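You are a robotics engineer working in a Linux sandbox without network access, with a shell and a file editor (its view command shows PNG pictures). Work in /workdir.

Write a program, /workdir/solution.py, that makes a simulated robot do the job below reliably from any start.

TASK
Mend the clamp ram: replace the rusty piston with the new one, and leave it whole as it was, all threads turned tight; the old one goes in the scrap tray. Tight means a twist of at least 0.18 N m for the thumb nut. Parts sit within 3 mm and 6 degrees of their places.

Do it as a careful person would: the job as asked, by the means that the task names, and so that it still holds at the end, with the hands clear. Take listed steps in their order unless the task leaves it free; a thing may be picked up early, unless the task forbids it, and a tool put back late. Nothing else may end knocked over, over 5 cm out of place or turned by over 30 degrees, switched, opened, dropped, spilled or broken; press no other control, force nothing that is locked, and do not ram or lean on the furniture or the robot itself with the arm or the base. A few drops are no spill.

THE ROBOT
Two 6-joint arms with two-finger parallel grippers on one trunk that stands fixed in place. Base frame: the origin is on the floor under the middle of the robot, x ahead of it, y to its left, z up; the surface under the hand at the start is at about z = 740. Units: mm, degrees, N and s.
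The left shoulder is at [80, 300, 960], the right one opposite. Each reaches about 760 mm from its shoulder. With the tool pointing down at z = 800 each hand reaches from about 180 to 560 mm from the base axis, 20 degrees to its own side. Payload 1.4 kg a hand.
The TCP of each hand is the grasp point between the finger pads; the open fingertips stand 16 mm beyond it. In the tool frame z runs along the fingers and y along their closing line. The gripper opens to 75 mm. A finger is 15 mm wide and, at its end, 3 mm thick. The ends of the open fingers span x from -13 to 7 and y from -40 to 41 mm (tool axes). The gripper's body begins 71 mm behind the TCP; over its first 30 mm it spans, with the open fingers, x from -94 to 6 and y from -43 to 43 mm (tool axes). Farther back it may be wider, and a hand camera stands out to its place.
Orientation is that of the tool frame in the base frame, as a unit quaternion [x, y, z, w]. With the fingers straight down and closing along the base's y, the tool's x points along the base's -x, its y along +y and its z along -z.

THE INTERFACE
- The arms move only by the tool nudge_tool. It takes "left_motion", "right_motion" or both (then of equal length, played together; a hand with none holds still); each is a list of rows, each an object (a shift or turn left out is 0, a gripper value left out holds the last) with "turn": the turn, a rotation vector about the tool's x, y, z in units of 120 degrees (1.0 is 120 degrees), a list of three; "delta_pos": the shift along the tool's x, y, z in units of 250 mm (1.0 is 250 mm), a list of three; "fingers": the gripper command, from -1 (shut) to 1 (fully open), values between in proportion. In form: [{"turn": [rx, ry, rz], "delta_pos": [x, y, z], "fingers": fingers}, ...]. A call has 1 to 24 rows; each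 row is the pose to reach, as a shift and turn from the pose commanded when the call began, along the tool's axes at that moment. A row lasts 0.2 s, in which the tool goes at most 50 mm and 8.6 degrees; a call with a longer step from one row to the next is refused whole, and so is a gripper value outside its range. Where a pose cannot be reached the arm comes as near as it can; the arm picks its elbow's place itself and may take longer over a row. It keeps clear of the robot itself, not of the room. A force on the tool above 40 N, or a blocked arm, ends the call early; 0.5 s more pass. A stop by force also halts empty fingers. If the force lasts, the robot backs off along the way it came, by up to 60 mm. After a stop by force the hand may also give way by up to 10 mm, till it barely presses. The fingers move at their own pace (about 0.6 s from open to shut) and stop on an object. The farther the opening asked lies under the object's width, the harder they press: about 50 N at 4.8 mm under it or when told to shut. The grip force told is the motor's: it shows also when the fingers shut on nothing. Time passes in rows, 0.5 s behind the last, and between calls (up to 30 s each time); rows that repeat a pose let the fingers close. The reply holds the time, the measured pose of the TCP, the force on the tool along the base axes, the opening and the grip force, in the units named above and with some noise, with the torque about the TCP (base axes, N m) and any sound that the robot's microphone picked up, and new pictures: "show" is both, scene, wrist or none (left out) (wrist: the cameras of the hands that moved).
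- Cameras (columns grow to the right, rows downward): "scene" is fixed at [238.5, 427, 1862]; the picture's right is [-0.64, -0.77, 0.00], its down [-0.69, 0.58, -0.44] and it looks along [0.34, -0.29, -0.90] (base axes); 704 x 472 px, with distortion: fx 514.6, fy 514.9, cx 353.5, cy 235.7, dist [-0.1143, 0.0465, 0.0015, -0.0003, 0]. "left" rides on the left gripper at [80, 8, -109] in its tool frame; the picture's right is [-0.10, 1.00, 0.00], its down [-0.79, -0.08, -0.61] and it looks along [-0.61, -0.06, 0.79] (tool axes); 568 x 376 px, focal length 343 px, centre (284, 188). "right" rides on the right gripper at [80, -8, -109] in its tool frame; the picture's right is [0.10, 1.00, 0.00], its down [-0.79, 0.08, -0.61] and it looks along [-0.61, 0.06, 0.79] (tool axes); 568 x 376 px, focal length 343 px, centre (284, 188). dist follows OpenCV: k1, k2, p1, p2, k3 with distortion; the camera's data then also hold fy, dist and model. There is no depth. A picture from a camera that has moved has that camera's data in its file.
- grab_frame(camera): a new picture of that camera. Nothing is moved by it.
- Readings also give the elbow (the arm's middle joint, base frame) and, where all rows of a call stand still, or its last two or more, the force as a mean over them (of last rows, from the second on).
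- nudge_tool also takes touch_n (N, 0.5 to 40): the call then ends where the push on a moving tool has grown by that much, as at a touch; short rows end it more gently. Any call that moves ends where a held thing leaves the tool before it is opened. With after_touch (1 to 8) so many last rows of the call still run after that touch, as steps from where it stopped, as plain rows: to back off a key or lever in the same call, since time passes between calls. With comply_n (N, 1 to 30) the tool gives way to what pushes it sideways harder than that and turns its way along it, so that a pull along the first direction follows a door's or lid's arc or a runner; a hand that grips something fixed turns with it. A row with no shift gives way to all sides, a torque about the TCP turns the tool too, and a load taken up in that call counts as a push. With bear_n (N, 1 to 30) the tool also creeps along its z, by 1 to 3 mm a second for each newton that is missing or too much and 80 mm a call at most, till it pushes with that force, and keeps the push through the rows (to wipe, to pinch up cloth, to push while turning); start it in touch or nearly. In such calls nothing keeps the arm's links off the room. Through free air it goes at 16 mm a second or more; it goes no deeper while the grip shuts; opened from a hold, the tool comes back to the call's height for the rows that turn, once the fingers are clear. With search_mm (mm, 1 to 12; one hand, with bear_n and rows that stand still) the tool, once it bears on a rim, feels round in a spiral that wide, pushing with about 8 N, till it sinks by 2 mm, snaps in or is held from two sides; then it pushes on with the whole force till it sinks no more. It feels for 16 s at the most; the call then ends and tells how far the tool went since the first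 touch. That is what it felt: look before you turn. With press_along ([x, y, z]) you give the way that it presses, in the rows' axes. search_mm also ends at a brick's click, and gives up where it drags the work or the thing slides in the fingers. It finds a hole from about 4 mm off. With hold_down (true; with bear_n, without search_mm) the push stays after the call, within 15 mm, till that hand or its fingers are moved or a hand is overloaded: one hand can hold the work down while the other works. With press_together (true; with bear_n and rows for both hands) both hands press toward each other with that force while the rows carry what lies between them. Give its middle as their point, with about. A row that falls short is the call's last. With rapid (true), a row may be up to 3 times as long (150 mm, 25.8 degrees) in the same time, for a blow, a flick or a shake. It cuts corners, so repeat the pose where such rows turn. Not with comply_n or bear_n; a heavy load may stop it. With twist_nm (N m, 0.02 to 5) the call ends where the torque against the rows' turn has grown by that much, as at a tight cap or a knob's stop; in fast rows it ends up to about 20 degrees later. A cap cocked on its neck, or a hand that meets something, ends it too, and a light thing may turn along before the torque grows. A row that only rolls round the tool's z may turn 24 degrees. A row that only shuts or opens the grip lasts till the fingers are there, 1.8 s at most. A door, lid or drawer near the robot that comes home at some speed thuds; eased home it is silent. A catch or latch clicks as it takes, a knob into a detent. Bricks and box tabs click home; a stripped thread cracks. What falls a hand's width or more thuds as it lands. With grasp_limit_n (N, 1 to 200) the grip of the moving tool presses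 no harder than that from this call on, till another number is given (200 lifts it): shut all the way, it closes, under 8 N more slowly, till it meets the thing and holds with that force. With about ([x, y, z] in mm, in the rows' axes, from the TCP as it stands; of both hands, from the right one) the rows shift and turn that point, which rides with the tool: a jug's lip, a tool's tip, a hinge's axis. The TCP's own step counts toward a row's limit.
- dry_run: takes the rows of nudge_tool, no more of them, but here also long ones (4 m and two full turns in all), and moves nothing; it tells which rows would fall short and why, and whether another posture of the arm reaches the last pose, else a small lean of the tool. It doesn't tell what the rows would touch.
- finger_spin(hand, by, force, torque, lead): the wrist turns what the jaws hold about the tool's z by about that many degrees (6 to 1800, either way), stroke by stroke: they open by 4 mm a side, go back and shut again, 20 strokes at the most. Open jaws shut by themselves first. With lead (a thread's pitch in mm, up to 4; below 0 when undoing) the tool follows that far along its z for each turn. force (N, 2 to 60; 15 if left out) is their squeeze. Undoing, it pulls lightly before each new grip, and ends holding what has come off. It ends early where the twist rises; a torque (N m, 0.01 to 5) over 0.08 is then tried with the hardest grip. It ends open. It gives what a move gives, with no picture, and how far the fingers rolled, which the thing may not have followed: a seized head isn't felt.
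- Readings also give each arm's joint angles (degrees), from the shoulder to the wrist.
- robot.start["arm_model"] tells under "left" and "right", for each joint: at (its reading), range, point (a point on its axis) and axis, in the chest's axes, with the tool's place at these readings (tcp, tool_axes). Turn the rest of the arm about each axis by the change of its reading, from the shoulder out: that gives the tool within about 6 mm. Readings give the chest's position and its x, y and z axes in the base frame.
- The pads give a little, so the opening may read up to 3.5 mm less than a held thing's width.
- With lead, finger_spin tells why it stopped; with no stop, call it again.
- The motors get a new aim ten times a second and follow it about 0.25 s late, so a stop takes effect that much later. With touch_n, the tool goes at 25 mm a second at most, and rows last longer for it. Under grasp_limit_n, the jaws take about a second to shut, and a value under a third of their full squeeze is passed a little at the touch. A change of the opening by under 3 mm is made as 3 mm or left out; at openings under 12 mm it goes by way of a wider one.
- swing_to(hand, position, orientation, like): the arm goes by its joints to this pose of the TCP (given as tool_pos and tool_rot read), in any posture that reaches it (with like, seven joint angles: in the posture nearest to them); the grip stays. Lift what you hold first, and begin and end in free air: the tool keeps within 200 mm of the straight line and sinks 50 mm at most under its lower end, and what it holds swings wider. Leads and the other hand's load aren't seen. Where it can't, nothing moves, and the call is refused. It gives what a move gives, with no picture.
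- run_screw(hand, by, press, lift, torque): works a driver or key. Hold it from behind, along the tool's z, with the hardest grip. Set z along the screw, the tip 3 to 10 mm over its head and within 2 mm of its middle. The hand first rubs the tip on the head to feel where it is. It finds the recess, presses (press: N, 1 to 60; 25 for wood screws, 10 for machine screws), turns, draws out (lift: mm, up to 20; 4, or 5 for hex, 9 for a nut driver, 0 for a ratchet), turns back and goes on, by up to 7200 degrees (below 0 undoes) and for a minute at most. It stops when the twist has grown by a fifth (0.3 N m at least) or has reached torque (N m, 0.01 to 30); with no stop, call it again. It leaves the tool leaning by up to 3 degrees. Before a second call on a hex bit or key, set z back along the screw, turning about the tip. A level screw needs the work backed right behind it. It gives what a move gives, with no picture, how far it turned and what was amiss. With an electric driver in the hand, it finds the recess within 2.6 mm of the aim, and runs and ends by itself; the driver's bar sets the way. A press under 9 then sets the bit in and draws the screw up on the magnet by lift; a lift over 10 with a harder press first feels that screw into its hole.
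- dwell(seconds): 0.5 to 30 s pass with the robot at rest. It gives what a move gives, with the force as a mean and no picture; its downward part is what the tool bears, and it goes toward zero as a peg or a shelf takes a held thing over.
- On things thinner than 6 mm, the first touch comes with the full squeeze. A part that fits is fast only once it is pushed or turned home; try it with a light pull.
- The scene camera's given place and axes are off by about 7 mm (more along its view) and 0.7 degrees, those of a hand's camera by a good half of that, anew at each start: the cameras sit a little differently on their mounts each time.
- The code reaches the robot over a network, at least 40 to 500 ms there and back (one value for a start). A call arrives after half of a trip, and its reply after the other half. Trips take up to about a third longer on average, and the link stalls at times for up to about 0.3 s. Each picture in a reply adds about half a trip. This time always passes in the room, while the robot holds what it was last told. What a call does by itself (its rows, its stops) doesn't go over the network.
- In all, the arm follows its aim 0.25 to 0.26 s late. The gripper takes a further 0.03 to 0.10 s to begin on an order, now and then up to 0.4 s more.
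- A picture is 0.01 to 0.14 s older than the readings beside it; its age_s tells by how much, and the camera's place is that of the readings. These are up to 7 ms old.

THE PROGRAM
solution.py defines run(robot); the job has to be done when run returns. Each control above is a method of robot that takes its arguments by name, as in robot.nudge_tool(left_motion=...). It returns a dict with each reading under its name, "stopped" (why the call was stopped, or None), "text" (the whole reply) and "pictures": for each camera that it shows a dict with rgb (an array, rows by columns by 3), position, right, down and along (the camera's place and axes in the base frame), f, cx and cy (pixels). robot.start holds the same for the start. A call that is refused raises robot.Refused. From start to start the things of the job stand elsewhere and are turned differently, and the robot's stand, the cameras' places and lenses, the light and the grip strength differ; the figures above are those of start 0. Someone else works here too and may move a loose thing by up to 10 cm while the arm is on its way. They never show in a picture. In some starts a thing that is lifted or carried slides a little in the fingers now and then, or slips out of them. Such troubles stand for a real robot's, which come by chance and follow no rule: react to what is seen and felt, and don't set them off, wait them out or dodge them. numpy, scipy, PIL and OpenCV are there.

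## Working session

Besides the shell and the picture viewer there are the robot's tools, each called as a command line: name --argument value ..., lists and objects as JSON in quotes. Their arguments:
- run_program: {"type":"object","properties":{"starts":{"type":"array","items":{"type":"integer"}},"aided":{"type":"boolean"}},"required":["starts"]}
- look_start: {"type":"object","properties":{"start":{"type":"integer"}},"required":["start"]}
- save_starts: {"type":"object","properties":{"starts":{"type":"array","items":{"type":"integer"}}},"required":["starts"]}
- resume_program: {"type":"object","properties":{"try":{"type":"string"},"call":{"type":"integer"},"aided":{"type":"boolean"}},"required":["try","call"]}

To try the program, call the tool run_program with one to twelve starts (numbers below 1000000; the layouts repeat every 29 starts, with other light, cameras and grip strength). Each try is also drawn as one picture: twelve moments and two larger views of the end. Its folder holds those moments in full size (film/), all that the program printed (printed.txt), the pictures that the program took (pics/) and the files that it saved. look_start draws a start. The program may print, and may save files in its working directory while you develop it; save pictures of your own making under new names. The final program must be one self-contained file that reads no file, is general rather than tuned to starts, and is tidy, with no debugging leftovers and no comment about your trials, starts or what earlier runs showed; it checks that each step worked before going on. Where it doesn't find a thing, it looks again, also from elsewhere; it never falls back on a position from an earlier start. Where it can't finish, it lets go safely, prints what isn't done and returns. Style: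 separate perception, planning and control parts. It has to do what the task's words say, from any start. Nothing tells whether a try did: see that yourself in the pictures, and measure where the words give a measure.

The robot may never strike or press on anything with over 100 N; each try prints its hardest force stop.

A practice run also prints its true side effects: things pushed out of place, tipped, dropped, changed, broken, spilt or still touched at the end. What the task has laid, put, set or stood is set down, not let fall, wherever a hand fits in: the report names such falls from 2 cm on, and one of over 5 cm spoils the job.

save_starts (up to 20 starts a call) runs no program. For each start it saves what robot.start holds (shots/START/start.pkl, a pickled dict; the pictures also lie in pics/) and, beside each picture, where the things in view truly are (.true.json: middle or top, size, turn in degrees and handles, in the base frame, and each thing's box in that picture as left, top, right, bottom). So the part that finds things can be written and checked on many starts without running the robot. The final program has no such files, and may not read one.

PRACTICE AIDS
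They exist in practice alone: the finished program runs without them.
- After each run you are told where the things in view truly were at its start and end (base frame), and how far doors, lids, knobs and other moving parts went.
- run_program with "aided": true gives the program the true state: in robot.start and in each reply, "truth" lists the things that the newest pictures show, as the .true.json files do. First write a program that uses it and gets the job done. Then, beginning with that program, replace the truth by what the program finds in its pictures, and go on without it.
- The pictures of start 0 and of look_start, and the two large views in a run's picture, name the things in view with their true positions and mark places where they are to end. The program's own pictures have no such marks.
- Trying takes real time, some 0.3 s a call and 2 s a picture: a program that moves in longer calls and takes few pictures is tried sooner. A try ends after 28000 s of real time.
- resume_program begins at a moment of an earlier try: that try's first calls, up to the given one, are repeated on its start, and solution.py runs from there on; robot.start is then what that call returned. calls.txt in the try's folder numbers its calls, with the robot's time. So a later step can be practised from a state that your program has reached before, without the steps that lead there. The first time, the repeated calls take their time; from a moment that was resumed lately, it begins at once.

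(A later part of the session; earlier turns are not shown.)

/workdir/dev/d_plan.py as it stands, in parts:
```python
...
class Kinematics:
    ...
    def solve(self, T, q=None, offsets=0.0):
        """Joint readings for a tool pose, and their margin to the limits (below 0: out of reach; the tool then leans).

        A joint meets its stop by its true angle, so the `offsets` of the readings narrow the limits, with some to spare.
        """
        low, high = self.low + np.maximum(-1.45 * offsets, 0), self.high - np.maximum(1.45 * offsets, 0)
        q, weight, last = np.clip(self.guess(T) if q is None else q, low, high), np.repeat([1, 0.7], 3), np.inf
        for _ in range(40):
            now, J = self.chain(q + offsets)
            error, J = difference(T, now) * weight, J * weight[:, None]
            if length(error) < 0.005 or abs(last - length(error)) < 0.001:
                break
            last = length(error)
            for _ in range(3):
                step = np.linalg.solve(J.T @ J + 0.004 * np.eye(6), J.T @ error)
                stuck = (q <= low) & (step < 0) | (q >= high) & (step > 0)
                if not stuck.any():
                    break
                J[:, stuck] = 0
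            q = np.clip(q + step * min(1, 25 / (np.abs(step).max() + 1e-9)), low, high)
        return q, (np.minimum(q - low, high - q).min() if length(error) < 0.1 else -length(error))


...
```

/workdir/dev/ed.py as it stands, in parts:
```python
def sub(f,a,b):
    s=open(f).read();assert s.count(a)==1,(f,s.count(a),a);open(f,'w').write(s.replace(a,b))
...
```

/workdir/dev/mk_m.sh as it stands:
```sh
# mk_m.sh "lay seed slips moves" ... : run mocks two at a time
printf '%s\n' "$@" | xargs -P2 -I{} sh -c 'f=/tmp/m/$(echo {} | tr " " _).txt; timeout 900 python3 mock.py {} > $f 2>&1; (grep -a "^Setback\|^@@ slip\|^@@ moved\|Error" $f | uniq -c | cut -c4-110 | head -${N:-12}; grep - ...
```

```bash
cd /workdir/dev; sed -n 1,330p f_job.py
```

```text
class Rig:
    """Both arms with their cameras: getting about, and keeping the scene up to date."""

    def __init__(self, robot):
        self.robot, self.scene = robot, Scene()
        self.arms = {hand: Arm(robot, hand) for hand in ("left", "right")}
        self.in_the_way = set(self.arms)
        for arm in self.arms.values():
            picture = Picture(robot.start["pictures"][arm.hand])
            mount, fit = find_mount(picture, arm.mount, arm.opening)
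            arm.mount = mount if fit.share > 0.4 else arm.mount

    @property
    def models(self):
        return {hand: arm.model for hand, arm in self.arms.items()}

    def holder(self, part):
        return next((arm for arm in self.arms.values() if arm.part is part), None)

    def jolt(self):
        for model in self.models.values():
            model.jolt()

    # ---- getting about ----

    def travel(self, arm, goal, opening=None):
        """Go over everything to a tool pose, ending gently, since the links trail the motors in a fast move."""
        points = hand_points(round(max(arm.opening, opening or 0)))
        if arm.part:
            points = np.vstack([points, apply(arm.hold, arm.part.outline)])
        bodies = self.scene.bodies(but=arm.part) if arm.model.sightings else []
        path = None if goal is None else route(arm.model, arm.want, goal, points, bodies)
        if path is None:
            raise Setback(f"the {arm.hand} hand has no safe way")
        arm.play(arm.spaced(path, 25 if arm.part else 35, ease=8) + [path[-1]] * 2, opening)

    def make_room(self, hand=None):
        """Send the arms to their sides, all but the one of this hand."""
        for other in sorted(self.in_the_way - {hand}, key=lambda name: self.arms[name].part is not None):
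            arm, side = self.arms[other], 1 if other == "left" else -1
            place = (310, 370 * side, 1070 if arm.part else 1010)
            self.travel(arm, arm.model.base @ pose(hand_axes(15 * side, 10), place))
            self.in_the_way.discard(other)

    def use(self, hand):
        """Make room for one arm to work, and return it."""
        self.make_room(hand)
        self.in_the_way.add(hand)
        return self.arms[hand]

    def watchers(self, arm):
        """Bring the other hand's camera, if there is room, to where it sees the top of the ram from the side."""
        other = self.arms["left" if arm.hand == "right" else "right"]
        points = np.vstack([apply(arm.tool, hand_points(75)) + height * UP for height in (-80, -40, 0)])
        tool = sideline(other.model, 130 * UP, 1 if other.hand == "left" else -1, points)
        if tool is None:
            return []
        self.in_the_way.add(other.hand)
        self.travel(other, tool)
        return [other]

    def hover(self, arm, tool, opening=None):
        """Go to a pose over the ram and calibrate the arm there, or nearby where the ram is hidden from there."""
        self.travel(arm, tool, opening)
        picture = self.look(arm)
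        if picture.sighted > 150:
            return
        ram, carried = self.scene.ram(), [arm.part.body] if arm.part else []
        shift = max(side_steps(arm.model, tool), default=15 * UP,
                    key=lambda shift: min(prospect(picture, shift, ram, carried), 350) - length(shift))
        self.travel(arm, shifted(tool, shift))
        if not self.look(arm).sighted and not picture.sighted and not arm.part:
            self.check_ram(arm)
        self.travel(arm, tool)

    # ---- looking ----

    def sight(self, arm):
        """Take a picture and calibrate the arm by the ram in it, where it shows.

        An arm that is seen well off its readings may not have come to rest yet: it is given time and looks again.
        """
        for is_last in (False, True):
            picture, model = arm.picture(), arm.model
            fit = fit_camera(picture, self.scene.ram(), self.scene.loose(), arm.mount, model.sightings < 2)
            if not fit:
                return picture
            seen = picture.camera @ inverse(arm.mount)
            miss = length(difference(seen, arm.tool)[:3]) * (model.sightings > 1)
            usual = (6 if model.sightings > 3 else 14) + 2 * np.sqrt(np.trace(fit.covariance[:3, :3]))
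            dbg('   sight', arm.hand, difference(seen, arm.tool), 'AGAIN' * is_last)  # DBG
            if is_last or miss < 0.65 * usual:
                break
            arm.take(self.robot.dwell(seconds=1))
        if miss < usual or fit.found > 150:
            model.jolt(miss * (miss > usual))
            model.add(picture.q, seen, fit.covariance)
            picture.sighted = fit.found
        picture.camera = arm.tool @ arm.mount
        return picture

    def look(self, arm):
        """Take a picture; calibrate by the ram, and measure what the hands hold."""
        holders = [holder for holder in self.arms.values() if holder.part]
        for holder in holders:
            holder.part.pose = holder.load
        picture = self.sight(arm)
        for holder in holders:
            self.measure_hold(holder, picture, holder is arm)
        return picture

    def measure_hold(self, arm, picture, own):
        """Correct how a part sits in a hand, by that hand's `own` picture or by one from the side."""
        tool, part, others, found = arm.tool, arm.part, self.scene.bodies(but=arm.part), None
        if own:
            found, fit = fit_held(picture, part, tool, arm.hold, arm.doubt, others)
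            found, arm.doubt = (found, fit.covariance) if fit.share > 0.45 else (None, arm.doubt)
        elif picture.sighted and part.guided > 30:
            found = fit_watched(picture, part, arm.load, others + finger_bodies(tool, arm.opening))
            arm.doubt = arm.doubt + np.diag(np.square([1.5, 1.5, 1.5, 0, 0, 0.5]))
        dbg('   hold change', own, None if found is None else difference(found, arm.load))  # DBG
        if found is not None:
            arm.hold = inverse(tool) @ found
        part.pose = arm.load
        dbg_true(self, part)  # DBG

    def view(self, arm, target, distance, swing=0):
        self.travel(arm, viewpoint(arm.model, target, distance, swing, self.scene.bodies(but=arm.part)))
        return self.look(arm)

    def level_on_ram(self, part):
        """How far above its seat a part shows, from one side after another; None where it is not on the ram."""
        for hand, swing in (("left", 0), ("right", 0), ("left", 50)):
            picture = self.view(self.use(hand), np.r_[part.seat[:2, 3], 115], 300, swing)
            level = self.level_of(picture, part) if picture.sighted else None
            if level is not None:
                return level
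        return None

    def overview(self, ahead, aside):
        """Pictures of the bench by the scene camera, and by each hand of a place so far ahead and to its own side."""
        self.make_room()
        pictures = [Picture(self.robot.grab_frame(camera="scene")["pictures"]["scene"])]
        for hand, side in (("left", 1), ("right", -1)):
            arm = self.use(hand)
            target = apply(arm.model.base, [ahead, side * aside, BOARD_LEVEL])
            self.travel(arm, viewpoint(arm.model, target, 480, 0, []))
            pictures.append(arm.picture())
        return pictures

    def find_ram(self):
        for ahead, aside in ((450, 130), (530, 260), (370, 260)):
            pictures = self.overview(ahead, aside)
            for place in likely_places(pictures, self.scene.ram())[:3]:
                dbg('ram', place[:3, 3], heading_of(place))  # DBG
                for arm in self.arms.values():
                    arm.model = Calibration(arm.kinematics, inverse(place))
                try:
                    for hand in ("right", "left"):
                        self.calibrate(self.use(hand))
                except Setback:
                    self.make_room()
                    continue
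                for tray in likely_places(pictures, [([TRAY_SHAPE], np.eye(4))])[:1]:
                    self.scene.tray.last_seen = inverse(place) @ tray
                return
        raise Setback("the ram was not found")

    def calibrate(self, arm):
        for swing, distance in ((0, 340), (30, 300), (-60, 300), (70, 320), (-30, 400), (0, 420)):
            if arm.model.sightings < 4:
                self.view(arm, 80 * UP, distance, swing)
        if arm.model.sightings < 2:
            raise Setback(f"the {arm.hand} camera does not see the ram")

    def check_ram(self, arm):
        if not any(self.view(arm, 80 * UP, 340, swing).sighted for swing in (0, 35)):
            self.find_ram()
            raise Setback("the ram had moved")

    def survey(self, place, distance, swing=0):
        """A picture of a place on the board, taken by the nearer hand."""
        return self.view(self.use("left" if place[1] > -80 else "right"), np.r_[place[:2], 0], distance, swing)

    def rust_in_tray(self):
        """Look at the tray anew, and tell whether the rusty piston shows in it from two sides."""
        tray, floor = self.scene.tray, np.mgrid[-45:46:5, -75:76:5, 15:16].reshape(3, -1).T
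        for swing in (0, 70):
            self.locate(tray)
            picture = self.survey(tray.pose[:3, 3], 380, swing)
            if not self.spot(picture, tray):
                raise Setback("the scrap tray is not where it was")
            share = colour_share(picture, apply(tray.pose, floor), self.scene.ram(), ("rust",)) or 0
            dbg('   rust share', share)  # DBG
            if share < 0.04:
                return False
        return True

    def spot(self, picture, part):
        """Correct the pose of a loose part if it is seen about where it should be; else it counts as lost."""
        found, fit = fit_nearby(picture, part, part.pose, self.scene.bodies(but=part))
        if not fit.good:
            part.lose()
            return False
        part.pose = found
        dbg_true(self, part)  # DBG
        return True

    def locate(self, part):
        """Look for a part whose place is not known: on the ram, where it was last, then all over the board."""
        if part.pose is not None:
            return
        views = [(place, 400) for place in ((60, 250), (120, 60), (60, 380), (60, -150), (-20, 100), (60, -330))]
        if part.last_seen is not None:
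            views = [(part.last_seen[:3, 3], 360, swing) for swing in (0, 50)] + views
            if part.guided and length((part.last_seen - part.seat)[:2, 3]) < 30:
                level = self.level_on_ram(part)
                if level is not None:
                    return part.sit(level)
        for view in views:
            glimpse = self.seek(part, *view)
            for swing in (-25, 35) * (glimpse is not None):
                found = self.seek(part, glimpse[:3, 3], 340, swing)
                if found is not None:
                    return part.find(found)
        raise Setback(f"the {part.name} was not found")

    def seek(self, part, *view):
        """The pose of a part as one view shows it; None where it does not, or where no hand can take that view."""
        try:
            return search(self.survey(*view), part, self.scene.bodies())
        except Setback as setback:
            print("Setback:", setback)
            return None

    def level_of(self, picture, part, expected=0.0):
        level = fit_level(picture, part, expected, self.scene.bodies(but=part))
        dbg('   LEVEL', part.name, level)  # DBG
        dbg_true(self, part)  # DBG
        return level


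class Fitter(Rig):
    """Takes parts, puts them down, fits them to the ram and turns its nuts."""

    # ---- taking and putting ----

    def reach_down(self, arm, goal):
        """Lower the open hand from straight above to `goal`."""
        arm.settle(pose(goal[:3, :3], np.r_[goal[:2, 3], arm.tool[2, 3]]), PINCH, (2.5, 8, 2, 3), 3)
        arm.go(goal, pace=8, free=False)
        if arm.lag[2] > 8:
            arm.rise(-6, free=False)
            if arm.lag[2] > 14:
                raise Setback("the fingers met something")
        arm.accept()

    def pick(self, part, goal=None, rise=0.0):
        """Take a part, if it can be such that it can be put at `goal` from `rise` above; returns the arm."""
        def sighted(picture):
            if not part.seated and not self.spot(picture, part):
                raise Setback(f"the {part.name} is not where it was")
            return pose(nearest_axes(part.pose, axes, part.is_round), part.pose[:3, 3]) @ inverse(hold)

        if self.holder(part):
            return self.withdraw(self.use(self.holder(part).hand))
        if part.upright:
            plan = best_grasp(self.models, self.scene, part, goal, rise) or best_grasp(self.models, self.scene, part)
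        else:
            plan = righting_grasp(self.models, self.scene, part)
        if not plan:
            if not part.seated:
                part.lose()
            raise Setback(f"no hand can get at the {part.name}")
        arm, hold, tool = self.use(plan[0]), *plan[1:]
        axes, above = (tool @ hold)[:3, :3], (part.top - apply(tool, PINCH)[2] + 25) * UP
        dbg('PICK', part.name, arm.hand, heading_of(tool[:, 1:]) - 90, 180 - tilt_of(tool), 'tilt', tilt_of(part.pose))  # DBG
        if part.seated:
            self.hover(arm, shifted(tool, above), room_for(part))
        else:
            tool = sighted(self.view(arm, apply(part.pose, part.height / 3 * UP), 260 + part.height / 2))
            self.travel(arm, shifted(tool, above), room_for(part))
            tool = sighted(self.look(arm))
        self.reach_down(arm, tool)
        tool = sighted(self.look(arm))
        arm.settle(tool, PINCH, (1.5, 2, 1.2, 1.5), 4)
        arm.hold = inverse(arm.tool) @ tool @ hold
        arm.hold[1, 3] = hold[1, 3]
        arm.doubt = np.diag(np.square([2, 0.5, 2, 0.7, 1.5, 1]))
        arm.grip(0, part.squeeze)
        self.jolt()
        arm.check_grip(part)
        guided, was = (part.guided - part.level) * part.seated, (part.pose, part.seated)
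        arm.part, part.seated = part, False
        if not self.lift(arm, guided):
            arm.part, (part.pose, part.seated) = None, was
            raise Setback(f"the {part.name} does not come off")
        self.look(arm)
        return arm

    def fetch(self, part, goal, rise):
        """Take a part, first standing it up if it has fallen; returns the arm and the tool pose to put it at `goal`."""
        for _ in range(6):
            self.locate(part)
            if part.upright:
                arm = self.pick(part, goal, rise)
                stance = best_stance(arm.model, part, arm.hold, goal, rise - 5, self.scene.bodies(but=part))
                if stance:
                    return arm, stance[1]
            self.park(part, goal[:2, 3])
        raise Setback(f"the {part.name} cannot be brought to its place")

    def lift(self, arm, guided):
        """Draw the held part up in stages, off what guides it. Returns whether it came; if not, it is put back."""
        place, sag = arm.load, arm.part.sag
        for height in np.linspace(14, max(guided + 10, 14), int(guided / 25 + 1.9)):
            arm.steer(place, height + sag, 6)
            for radius in (1, 2):
                if arm.lag[2] < -8 - sag:
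                    arm.wiggle(radius, radius / 2)
            dbg('   lift lag', arm.lag, 'drift', difference(arm.load, place))  # DBG
            if arm.lag[2] < -8 - sag:
                arm.steer(place, 0, 6)
                return False
        arm.accept()
        return True

    def withdraw(self, arm):
        """Draw the held part off the ram if it is on it; where it will not come, leave it there. Returns the arm."""
        part = arm.part
```

```bash
cd /workdir/dev; sed -n 331,660p f_job.py; cat x0q.py x1.py; cat mkfinal.py
```

```text
        if part.is_over_seat(arm.load) and arm.level < part.guided + 5:
            arm.relax()
            if not self.lift(arm, max(part.guided - arm.level, 0)):
                self.release(arm)
                part.lose()
                raise Setback(f"the {part.name} is stuck")
        return arm

    def lower(self, arm, place, depth):
        """Press the held part toward `depth` under `place`; returns how far above `place` it comes to rest."""
        arm.go(shifted(arm.tool_for(place), -depth * UP), pace=4, free=False)
        dbg('   lower', difference(arm.load, place)[:5], 'lag', arm.lag[:3])  # DBG
        return arm.load[2, 3] - place[2, 3]

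    def release(self, arm):
        arm.relax()
        part, arm.part = arm.part, None
        part.pose = pose(turn([0, 0, heading_of(arm.load)]), arm.load[:3, 3])
        arm.grip(room_for(part))
        arm.rise(part.top - apply(arm.tool, PINCH)[2] + 35)

    def leave(self, arm):
        """Lower the held part till it rests on whatever is under it, and let go."""
        for _ in range(40):
            if arm.lag[2] < 7:
                arm.rise(-8, free=False)
        self.release(arm)

    def is_free(self, arm, place):
        """Hold the part over a place, and tell whether the board there looks bare."""
        self.travel(arm, shifted(place @ inverse(arm.hold), 30 * UP))
        points = place[:3, 3] + drum(min(arm.part.radius + 8, 40), 0, 0, "none").edges(UP, 5)[0]
        share = colour_share(self.look(arm), points, self.scene.ram() + [arm.part.body], VIVID)
        dbg('   ground', share)  # DBG
        return (share or 0) < 0.15

    def set_down(self, arm, place):
        part = arm.part
        arm.settle(shifted(arm.tool_for(place), 18 * UP), arm.hold[:3, 3], (3, 4, 1.2, 3), 4)
        for depth in (10, 18, 26):
            rest = self.lower(arm, place, depth)
            if rest > 9:
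                self.scene.bad_spots.append(place[:3, 3])
                raise Setback(f"the {part.name} met something")
            if rest + depth > 6:
                break
        self.release(arm)

    def park(self, part, toward=(0, 0)):
        """Put a part on a free spot of the board, on its way toward a place."""
        arm = self.pick(part)
        for place in itertools.islice(parking_places(arm.model, self.scene, part, arm.hold, toward), 0, 20, 2):
            dbg('PARK', place[:3, 3], tilt_of(place))  # DBG
            if self.is_free(arm, place):
                self.set_down(arm, place)
                if tilt_of(place) > 5:
                    part.lose()
                else:
                    self.spot(self.look(arm), part)
                return self.locate(part)
        raise Setback(f"there is no room for the {part.name}")

    def scrap(self, part):
        """Stand the rusty piston in the scrap tray."""
        if self.holder(part):
            self.park(part)
        if not self.rust_in_tray() or part.pose is not None:
            arm, tool = self.fetch(part, shifted(self.scene.tray.pose, TRAY_FLOOR * UP), 65)
            place = tool @ arm.hold
            self.travel(arm, shifted(tool, 55 * UP))
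            self.look(arm)
            self.set_down(arm, place)
            part.lose()
            if not self.rust_in_tray():
                raise Setback(f"the {part.name} is not seen in the tray")
        part.pose = shifted(self.scene.tray.pose, TRAY_FLOOR * UP)

    # ---- fitting ----

    def align(self, arm, eyes, place):
        """Hold the part still at a place."""
        for height, slack in ((3, (2, 3, 1, 1)), (0, (0.8, 2, 0.7, 0.6))):
            for eye in eyes:
                self.look(eye)
            arm.settle(arm.tool_for(shifted(place, height * UP)), arm.hold[:3, 3], slack)

    def work_in(self, arm, level, depth, wanted):
        """Press the held part to `depth` under `level`, and wiggle it till it has come under `wanted`."""
        place = arm.tool_for(shifted(arm.part.seat, level * UP)) @ arm.hold
        self.lower(arm, place, depth)
        for radius in (1.3, 2.3, 3.3):
            if arm.level >= wanted:
                arm.steer(place, -depth, 4)
                arm.wiggle(radius, 0 if arm.part.is_round else 0.7 * radius)
                dbg('   wiggle', radius, difference(arm.load, place)[:5])  # DBG
        return arm.level < wanted

    def descend(self, arm, level):
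        """Let the held part down what guides it in stages; returns whether it came to about that level."""
        return all(self.work_in(arm, stage, 0, stage + 9) for stage in np.arange(level, arm.level - 15, 22)[::-1])

    def enter(self, arm, eyes, rim):
        """Work the held part past a rim at that level; returns whether it went.

        Where it catches, it is aimed anew: against the way it drifted in sinking, and then round about.
        """
        drift = np.zeros(3)
        for size, bearing in ((0, 0), (0, 0), (1.7, 180), (1.7, 60), (1.7, 300), (2.6, 120), (2.6, 240), (2.6, 0)):
            place = shifted(arm.part.seat, turn([0, 0, bearing]) @ [size, 0, rim] - drift)
            self.align(arm, eyes, shifted(place, 6 * UP))
            if self.lower(arm, place, 11) < -4.5:
                return True
            drift = 0.7 * difference(arm.load, place)[:3] * [1, 1, 0]
            if self.work_in(arm, rim, 7, rim - 4.5):
                return True
            dbg('MISFIT', arm.part.name, rim)  # DBG
            arm.relax()
        return False

    def insert(self, arm, eyes, rest):
        """Take the held part from over the ram down to the level `rest`; returns whether it is seen to be there."""
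        part, studs = arm.part, STUD_TOP - BARREL_TOP
        if not self.enter(arm, eyes, part.guided):
            return False
        if part is self.scene.head and not (self.descend(arm, studs + 9) and self.enter(arm, eyes, studs)):
            return False
        for depth in (10, 20, 35) * self.descend(arm, rest + 12):
            self.work_in(arm, rest, depth, rest + part.play - 0.5)
            arm.relax()
            for eye in eyes:
                self.look(eye)
            dbg('   INSERTED', difference(arm.load, shifted(part.seat, rest * UP))[:5])  # DBG
            if tilt_of(arm.load) > 7:
                return False
            if arm.level < rest + part.play:
                return part.is_over_seat(arm.load)
        return False

    def fit(self, part):
        """Put a part on the ram; a nut is left lying on its thread."""
        rest = THREAD_LENGTH if part in self.scene.nuts else 0
        self.locate(part)
        if part.seated and part.level < rest + part.play:
            return
        arm, tool = self.fetch(part, part.seat, part.guided + 20)
        self.hover(arm, shifted(tool, (part.guided + 20) * UP))
        if arm.barely_holds:
            self.park(part)
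            raise Setback(f"the {part.name} has slid in the fingers")
        eyes = [arm] + (self.watchers(arm) if part.guided > 30 else [])
        if not self.insert(arm, eyes, rest):
            self.park(part)
            raise Setback(f"the {part.name} did not go in")
        self.release(arm)
        self.jolt()
        part.sit(rest)
        level = self.level_on_ram(part) if part is self.scene.pad else self.level_of(self.look(eyes[-1]), part, rest)
        if level is None or level > rest + part.play:
            part.lose()
            raise Setback(f"the {part.name} is not seen in its place")

    # ---- turning the nuts ----

    def reach_nut(self, nut, way):
        """Put open fingers round a nut; returns the arm and the tool poses of a stroke (`way` 1 undoes it)."""
        plan = best_strokes(self.models, self.scene, nut)
        if not plan:
            raise Setback(f"no hand can turn the {nut.name}")
        arm, tools = self.use(plan[0]), plan[1][::way]
        middle, level = len(tools) // 2, nut.level
        self.hover(arm, shifted(tools[middle], (level + 30) * UP), nut.width + 14)
        self.reach_down(arm, shifted(tools[middle], level * UP))
        self.look(arm)
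        arm.settle(shifted(tools[middle], level * UP), PINCH, (1.5, 2, 1.2, 3), 4)
        arm.sweep(tools[middle::-1], level, nut.width + 11)
        return arm, tools

    def stroke(self, arm, nut, tools, way):
        """Grip the nut, turn it through the tool poses, let go and turn back."""
        rise = way * PITCH * (len(tools) - 1) / 36
        level = np.clip(nut.level + rise / 2, 0, THREAD_LENGTH) - (way < 0)
        arm.sweep(tools, level, 0)
        arm.check_grip(nut)
        arm.idle_twists.append(-way * arm.torque[2])
        nut.sit(nut.level + rise)
        arm.sweep(tools[::-1], level, nut.width + 11)

    def unscrew(self, nut):
        arm, tools = self.reach_nut(nut, 1)
        nut.sit(min(nut.level, THREAD_LENGTH - 0.8))
        while nut.level < THREAD_LENGTH + 0.4:
            self.stroke(arm, nut, tools, 1)
        nut.sit(THREAD_LENGTH)
        self.jolt()

    def run_down(self, nut):
        """Turn a nut down till it just meets the head; one nut drawn tight alone would tip the head."""
        arm, tools = self.reach_nut(nut, -1)
        for _ in range(22):
            steps = int((nut.level - 0.2) / PITCH * 36)
            if steps < 7:
                return
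            self.stroke(arm, nut, tools[:steps + 1], -1)
            if 0.5 < nut.level < 3:
                level = self.level_of(self.look(arm), nut, nut.level)
                if level is not None:
                    nut.sit(level)
        self.unscrew(nut)
        self.park(nut)
        raise Setback(f"the {nut.name} does not go down its thread")

    def tighten(self, nut):
        """Turn a nut in small steps till the wrist feels it tight; returns how far the hand turned."""
        arm, tools = self.reach_nut(nut, -1)
        twists, total = [], 0
        for _ in range(8):
            arm.grip(0)
            arm.check_grip(nut)
            start, angle = inverse(nut.seat) @ arm.tool, 0
            while angle < 10 * len(tools) - 25 and not is_tight(twists):
                angle += 12 if not twists or max(twists[-3:]) < 0.15 else 6
                arm.go(nut.seat @ pose(turn([0, 0, -angle])) @ start, free=False)
                twists.append(arm.torque[2] - np.median(arm.idle_twists))
            total += angle
            dbg('   twists', total, np.array(twists))  # DBG
            arm.relax()
            self.jolt()
            if is_tight(twists):
                arm.grip(nut.width + 11)
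                nut.sit()
                return total
            arm.sweep(tools[angle // 10::-1], -0.5, nut.width + 11)
        raise Setback(f"the {nut.name} does not get tight")


def is_tight(twists):
    """Whether these twists (N m, beyond the wrist's own friction) show a nut that is amply tight."""
    twists = np.array(twists)
    return (twists > 0.5).any() or (twists > 0.38).sum() >= 2 or (twists > 0.29).sum() >= 10


class Job(Fitter):
    """The steps of the repair, each tried again after a setback."""

    upset = False

    def steps(self):
        scene = self.scene
        steps = [("find the ram", self.find_ram)]
        steps += [(f"find the {part.name}", functools.partial(self.locate, part)) for part in (scene.tray, scene.new)]
        steps += [(f"take off the {part.name}", functools.partial(self.take_off, part))
                  for part in (scene.pad, *scene.nuts, scene.head)]
        steps += [("put the rusty piston in the scrap tray", functools.partial(self.scrap, scene.old))]
        steps += [(f"fit the {part.name}", functools.partial(self.fit, part)) for part in (scene.new, scene.head)]
        steps += [(f"screw on the {nut.name}", functools.partial(self.screw_on, nut)) for nut in scene.nuts]
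        return steps + [("tighten the thumb nuts", self.tighten_nuts),
                        ("fit the rubber pad", functools.partial(self.fit, scene.pad)),
                        ("check the ram", self.inspect)]

    def take_off(self, part):
        self.locate(part)
        if part.seated and part in self.scene.nuts:
            self.unscrew(part)
        if self.holder(part) or length(part.pose[:2, 3]) < 100:
            self.park(part)

    def screw_on(self, nut):
        self.fit(nut)
        if nut.level > 1:
            self.run_down(nut)

    def tighten_nuts(self):
        """Tighten the nuts by turns, till one is found still tight."""
        for count, nut in enumerate(self.scene.nuts[::-1] * 3):
            self.screw_on(nut)
            if self.tighten(nut) < 60 and count >= 2:
                return

    def inspect(self):
        for part in (self.scene.head, *self.scene.nuts):
            level = self.level_on_ram(part)
            if level is None or level > part.play:
                raise Setback(f"the {part.name} is not seen in its place")

    def recover(self):
        """Take the push off the arms, and let go of what is not carried."""
        for hand in self.in_the_way:
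            arm = self.arms[hand]
            arm.restart()
            if not arm.part and arm.squeeze > 5:
                arm.grip(arm.opening + 14)
        self.upset = False

    def attempt(self, step, tries=7):
        """Do a step, and again after each setback; returns whether it got done."""
        for _ in range(tries):
            try:
                if self.upset:
                    self.recover()
                step()
                return True
            except Setback as setback:
                print("Setback:", setback)
                self.upset = True
        return False

    def put_away(self):
        """Set down what is still held, if need be right under the hand, and take the hands clear."""
        for arm in self.arms.values():
            self.attempt(lambda: arm.part and self.park(arm.part), 2)
            self.attempt(lambda: arm.part and self.leave(arm), 2)
        self.attempt(self.make_room, 3)

    def do(self):
        steps = self.steps()
        while steps and self.attempt(steps[0][1]):
            dbg('DONE', steps[0][0], self.arms['left'].reply['time'], self.arms['right'].reply['time'])  # DBG
            steps.pop(0)
            dbg_checkpoint(str(len(steps)), self)  # DBG
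        self.put_away()
        print("Not done: " + "; ".join(name for name, _ in steps) if steps else "The ram is mended.")


import builtins
_LOG=[]
def print(*a,**k):
    s=' '.join(str(x) for x in a);_LOG.append(s)
    if s.startswith(('Setback','Not done','The ram')): builtins.print(s[:200])
def run(robot):
    robot=Spy(robot);DBG['truth']=robot.start.get('truth')
    try: exp(robot)
    finally:
        dbg_save();open('log.txt','w').write('\n'.join(_LOG)+'\n')
def exp(robot):
    Job(robot).do()
import re
src=''.join(open(f).read() for f in 'a_geom.py b_model.py c_see.py d_plan.py e_arm.py f_job.py'.split())
src=''.join(l for l in src.splitlines(True) if not l.rstrip().endswith('# DBG'))
src=src.rstrip('\n')+'\n\n\ndef run(robot):\n    Job(robot).do()\n'
src=re.sub(r'\n{4,}','\n\n\n',src)
assert 'dbg' not in src.lower()
open('../solution.py','w').write(src)
print(len(src.splitlines()),'lines; long:',[i+1 for i,l in enumerate(src.splitlines()) if len(l)>120])
compile(src,'solution.py','exec')
names=set(re.findall(r'^\s*(?:def|class) (\w+)',src,re.M))|set(re.findall(r'\b([A-Z][A-Z_]{2,})\b',src))
print('used once:',[n for n in sorted(names) if len(re.findall(r'\b'+n+r'\b',src))<2])
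```

```bash
cd /workdir/dev; sed -i 's/if e>0.5: s.note(.SHORT./if e<-0.5: s.note('"'"'SHORT'"'"'/' mock.py; grep -n "SHORT" mock.py; grep -n "s.off" mock.py; sed -n 136,200p mock.py
cat > /tmp/e.py <<'E'
from ed import *
sub('d_plan.py',"A joint meets its stop by its true angle, so the `offsets` of the readings narrow the limits, with some to spare.","A joint meets its stop by its true angle, so the `offsets` of the readings narrow the limits, and a bit more.")
E
PYTHONPATH=. python3 /tmp/e.py; python3 mkfinal.py; nproc
```

```text
113:            if e<-0.5: s.note('SHORT',h,'',round(e,1))
18:        s.off={h:rng.normal(0,[1,1,1,1.7,1.7,1.7]) for h in H};s.cmd={h:s.kin[h].rest.copy() for h in H};s.q=dict(s.cmd);s.free=dict(s.cmd);s.drag={h:Arm.DRAG*rng.uniform(.85,1.15,6) for h in H};s.sagq={h:np.array([0,.4,0,.4,.3,0]) for h in H}
25:    def tool(s,h,q=None): return s.W@s.kin[h].forward((s.q[h] if q is None else q)+s.off[h])
64:            if length(shift)>0.01: q=s.kin[h].solve(inverse(s.W)@shifted(T,shift),q,s.off[h])[0]
        pic.hide_hand(MOUNT[h],s.w[h]);im[cv2.erode(pic.hidden,np.ones((7,7)))>0]=COL['dark']
        d['rgb']=np.uint8(np.clip(cv2.GaussianBlur(im,(0,0),.6)+s.rng.normal(0,1.5,im.shape),0,255));s.t+=0.5
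        if os.environ.get('PICS'): cv2.imwrite(f"/tmp/mp/{DBG['calls']+1}.png",d['rgb'][::-1,::-1,::-1])
        return dict(pictures={h:d})
def find_mount(picture,mount,opening): return mount,Fit(None,1,1.,None)
def dbg_checkpoint(*a): pass
def dbg_fit(name,p,fit,targets): dbg(f"[{DBG['calls']}]   fit",name,fit.share,fit.found) if name=='ram' else 0
def dbg_picture(*a): pass
if __name__=='__main__':
    lay,seed,slips,moves=map(int,sys.argv[1:5]);M=Mock(lay,seed,slips,moves,sys.argv[5] if len(sys.argv)>5 else '');t=time.time();R=Spy(M)
    try: Job(R).do()
    except Exception: traceback.print_exc(file=sys.stdout);M.note('CRASH','','')
    S=M.S;ok=all(p.seated and abs(p.level)<1 for p in (S.pad,S.head,S.new,*S.nuts)) and all(n.thread<-.03 for n in S.nuts) and length(S.old.pose[:2,3]-S.tray.pose[:2,3])<60
    print('RESULT',sys.argv[1:],M.c[:2],'OK' if ok else 'FAIL','sim',round(M.t),'cpu',round(time.time()-t),M.notes)
1965 lines; long: []
used once: ['BORDER_REPLICATE', 'INTER_AREA', 'INTER_LINEAR', 'INTER_NEAREST', 'MORPH_ELLIPSE']
2
```

```bash
cd /workdir/dev; python3 - <<'E'
s=open('mock.py').read()
a="s.sagq={h:np.array([0,.4,0,.4,.3,0]) for h in H}\n"
s=s.replace(a,a+"        for h in H: s.off[h][3]=float(os.environ.get('OFF',s.off[h][3]))\n",1)
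open('mock.py','w').write(s)
E
sed -n 1,24p mock.py; mkdir -p /tmp/m; OFF=6.5 N=6 timeout 560 sh mk_m.sh "16 1 0 0" "9 5 0 0" "7 2 0 0" "1 3 0 0"
```

```text
# mock.py layout seed slips moves [only-part] : offline stand-in for the robot
import os
os.environ['OMP_NUM_THREADS']=os.environ['OPENBLAS_NUM_THREADS']='1'
import sys,pickle,json,glob,time,traceback
src=''.join(open(f).read() for f in 'a_geom.py b_model.py c_see.py d_plan.py e_arm.py f_job.py dbg.py'.split())
open('/tmp/mocksrc.py','w').write(src) if not os.path.exists('/tmp/mocksrc.py') or open('/tmp/mocksrc.py').read()!=src else 0
exec(compile(src,'/tmp/mocksrc.py','exec'))
cv2.setNumThreads(1)
COL=dict(blue=(75,105,160),steel=(185,185,192),brass=(200,160,60),dark=(45,43,42),hole=(25,25,25),red=(215,50,45),rust=(140,75,45),yellow=(235,190,60),grey=(135,135,138),table=(215,185,140))
class Mock:
    class Refused(Exception): pass
    def __init__(s,lay,seed,slips,moves,only):
        s.rng=rng=np.random.default_rng(seed*100+lay);s.start=st=pickle.load(open(f'../shots/{lay}/start.pkl','rb'))
        T={t['name']:np.array(t.get('centre',t.get('top'))) for f in glob.glob(f'../shots/{lay}/pics/*.true.json') for t in json.load(open(f))['things']}
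        s.c=c=T['ram barrel']*[1,1,0]+752*UP;s.W=pose(p=-c);H=('left','right')
        s.kin={h:Kinematics(st,h) for h in H}
        for k in s.kin.values(): k.low,k.high=k.stops
        s.off={h:rng.normal(0,[1,1,1,1.7,1.7,1.7]) for h in H};s.cmd={h:s.kin[h].rest.copy() for h in H};s.q=dict(s.cmd);s.free=dict(s.cmd);s.drag={h:Arm.DRAG*rng.uniform(.85,1.15,6) for h in H};s.sagq={h:np.array([0,.4,0,.4,.3,0]) for h in H}
        for h in H: s.off[h][3]=float(os.environ.get('OFF',s.off[h][3]))
        s.w={h:75. for h in H};s.held={h:None for h in H};s.tz={h:0 for h in H};s.t=0
        s.S=S=Scene();S.tray.pose=pose(turn([0,0,90]),(50,-300,0));S.new.pose=pose(p=(T.get('new piston',c+[100,200,0])-c)*[1,1,0])
        for p in S.parts: p.thread=0. if p in S.nuts else None;p.ax=p.seat[:2,3] if p.seated else None
        s.slips,s.moves,s.only=slips,moves,only;s.notes={}
    def note(s,*a):
RESULT ['9', '5', '0', '0'] [485. 160.] OK sim 1052 cpu 99 {}
RESULT ['16', '1', '0', '0'] [485. 110.] OK sim 1039 cpu 99 {}
RESULT ['1', '3', '0', '0'] [335. 110.] OK sim 989 cpu 90 {}
RESULT ['7', '2', '0', '0'] [435.  10.] OK sim 1055 cpu 93 {}
```

```bash
cd /workdir/dev; OFF=-6.5 N=6 timeout 560 sh mk_m.sh "17 1 0 0" "11 5 0 0" "24 2 0 0" "5 3 0 0"; sh mk.sh x0q.py x1.py; mkdir -p v48; cp a_geom.py b_model.py c_see.py d_plan.py e_arm.py f_job.py v48/
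```

```text
RESULT ['11', '5', '0', '0'] [385. 160.] OK sim 1033 cpu 93 {}
RESULT ['17', '1', '0', '0'] [485. 160.] OK sim 1050 cpu 99 {}
RESULT ['5', '3', '0', '0'] [335. 110.] OK sim 1024 cpu 98 {}
RESULT ['24', '2', '0', '0'] [385.  10.] OK sim 1038 cpu 133 {}
```

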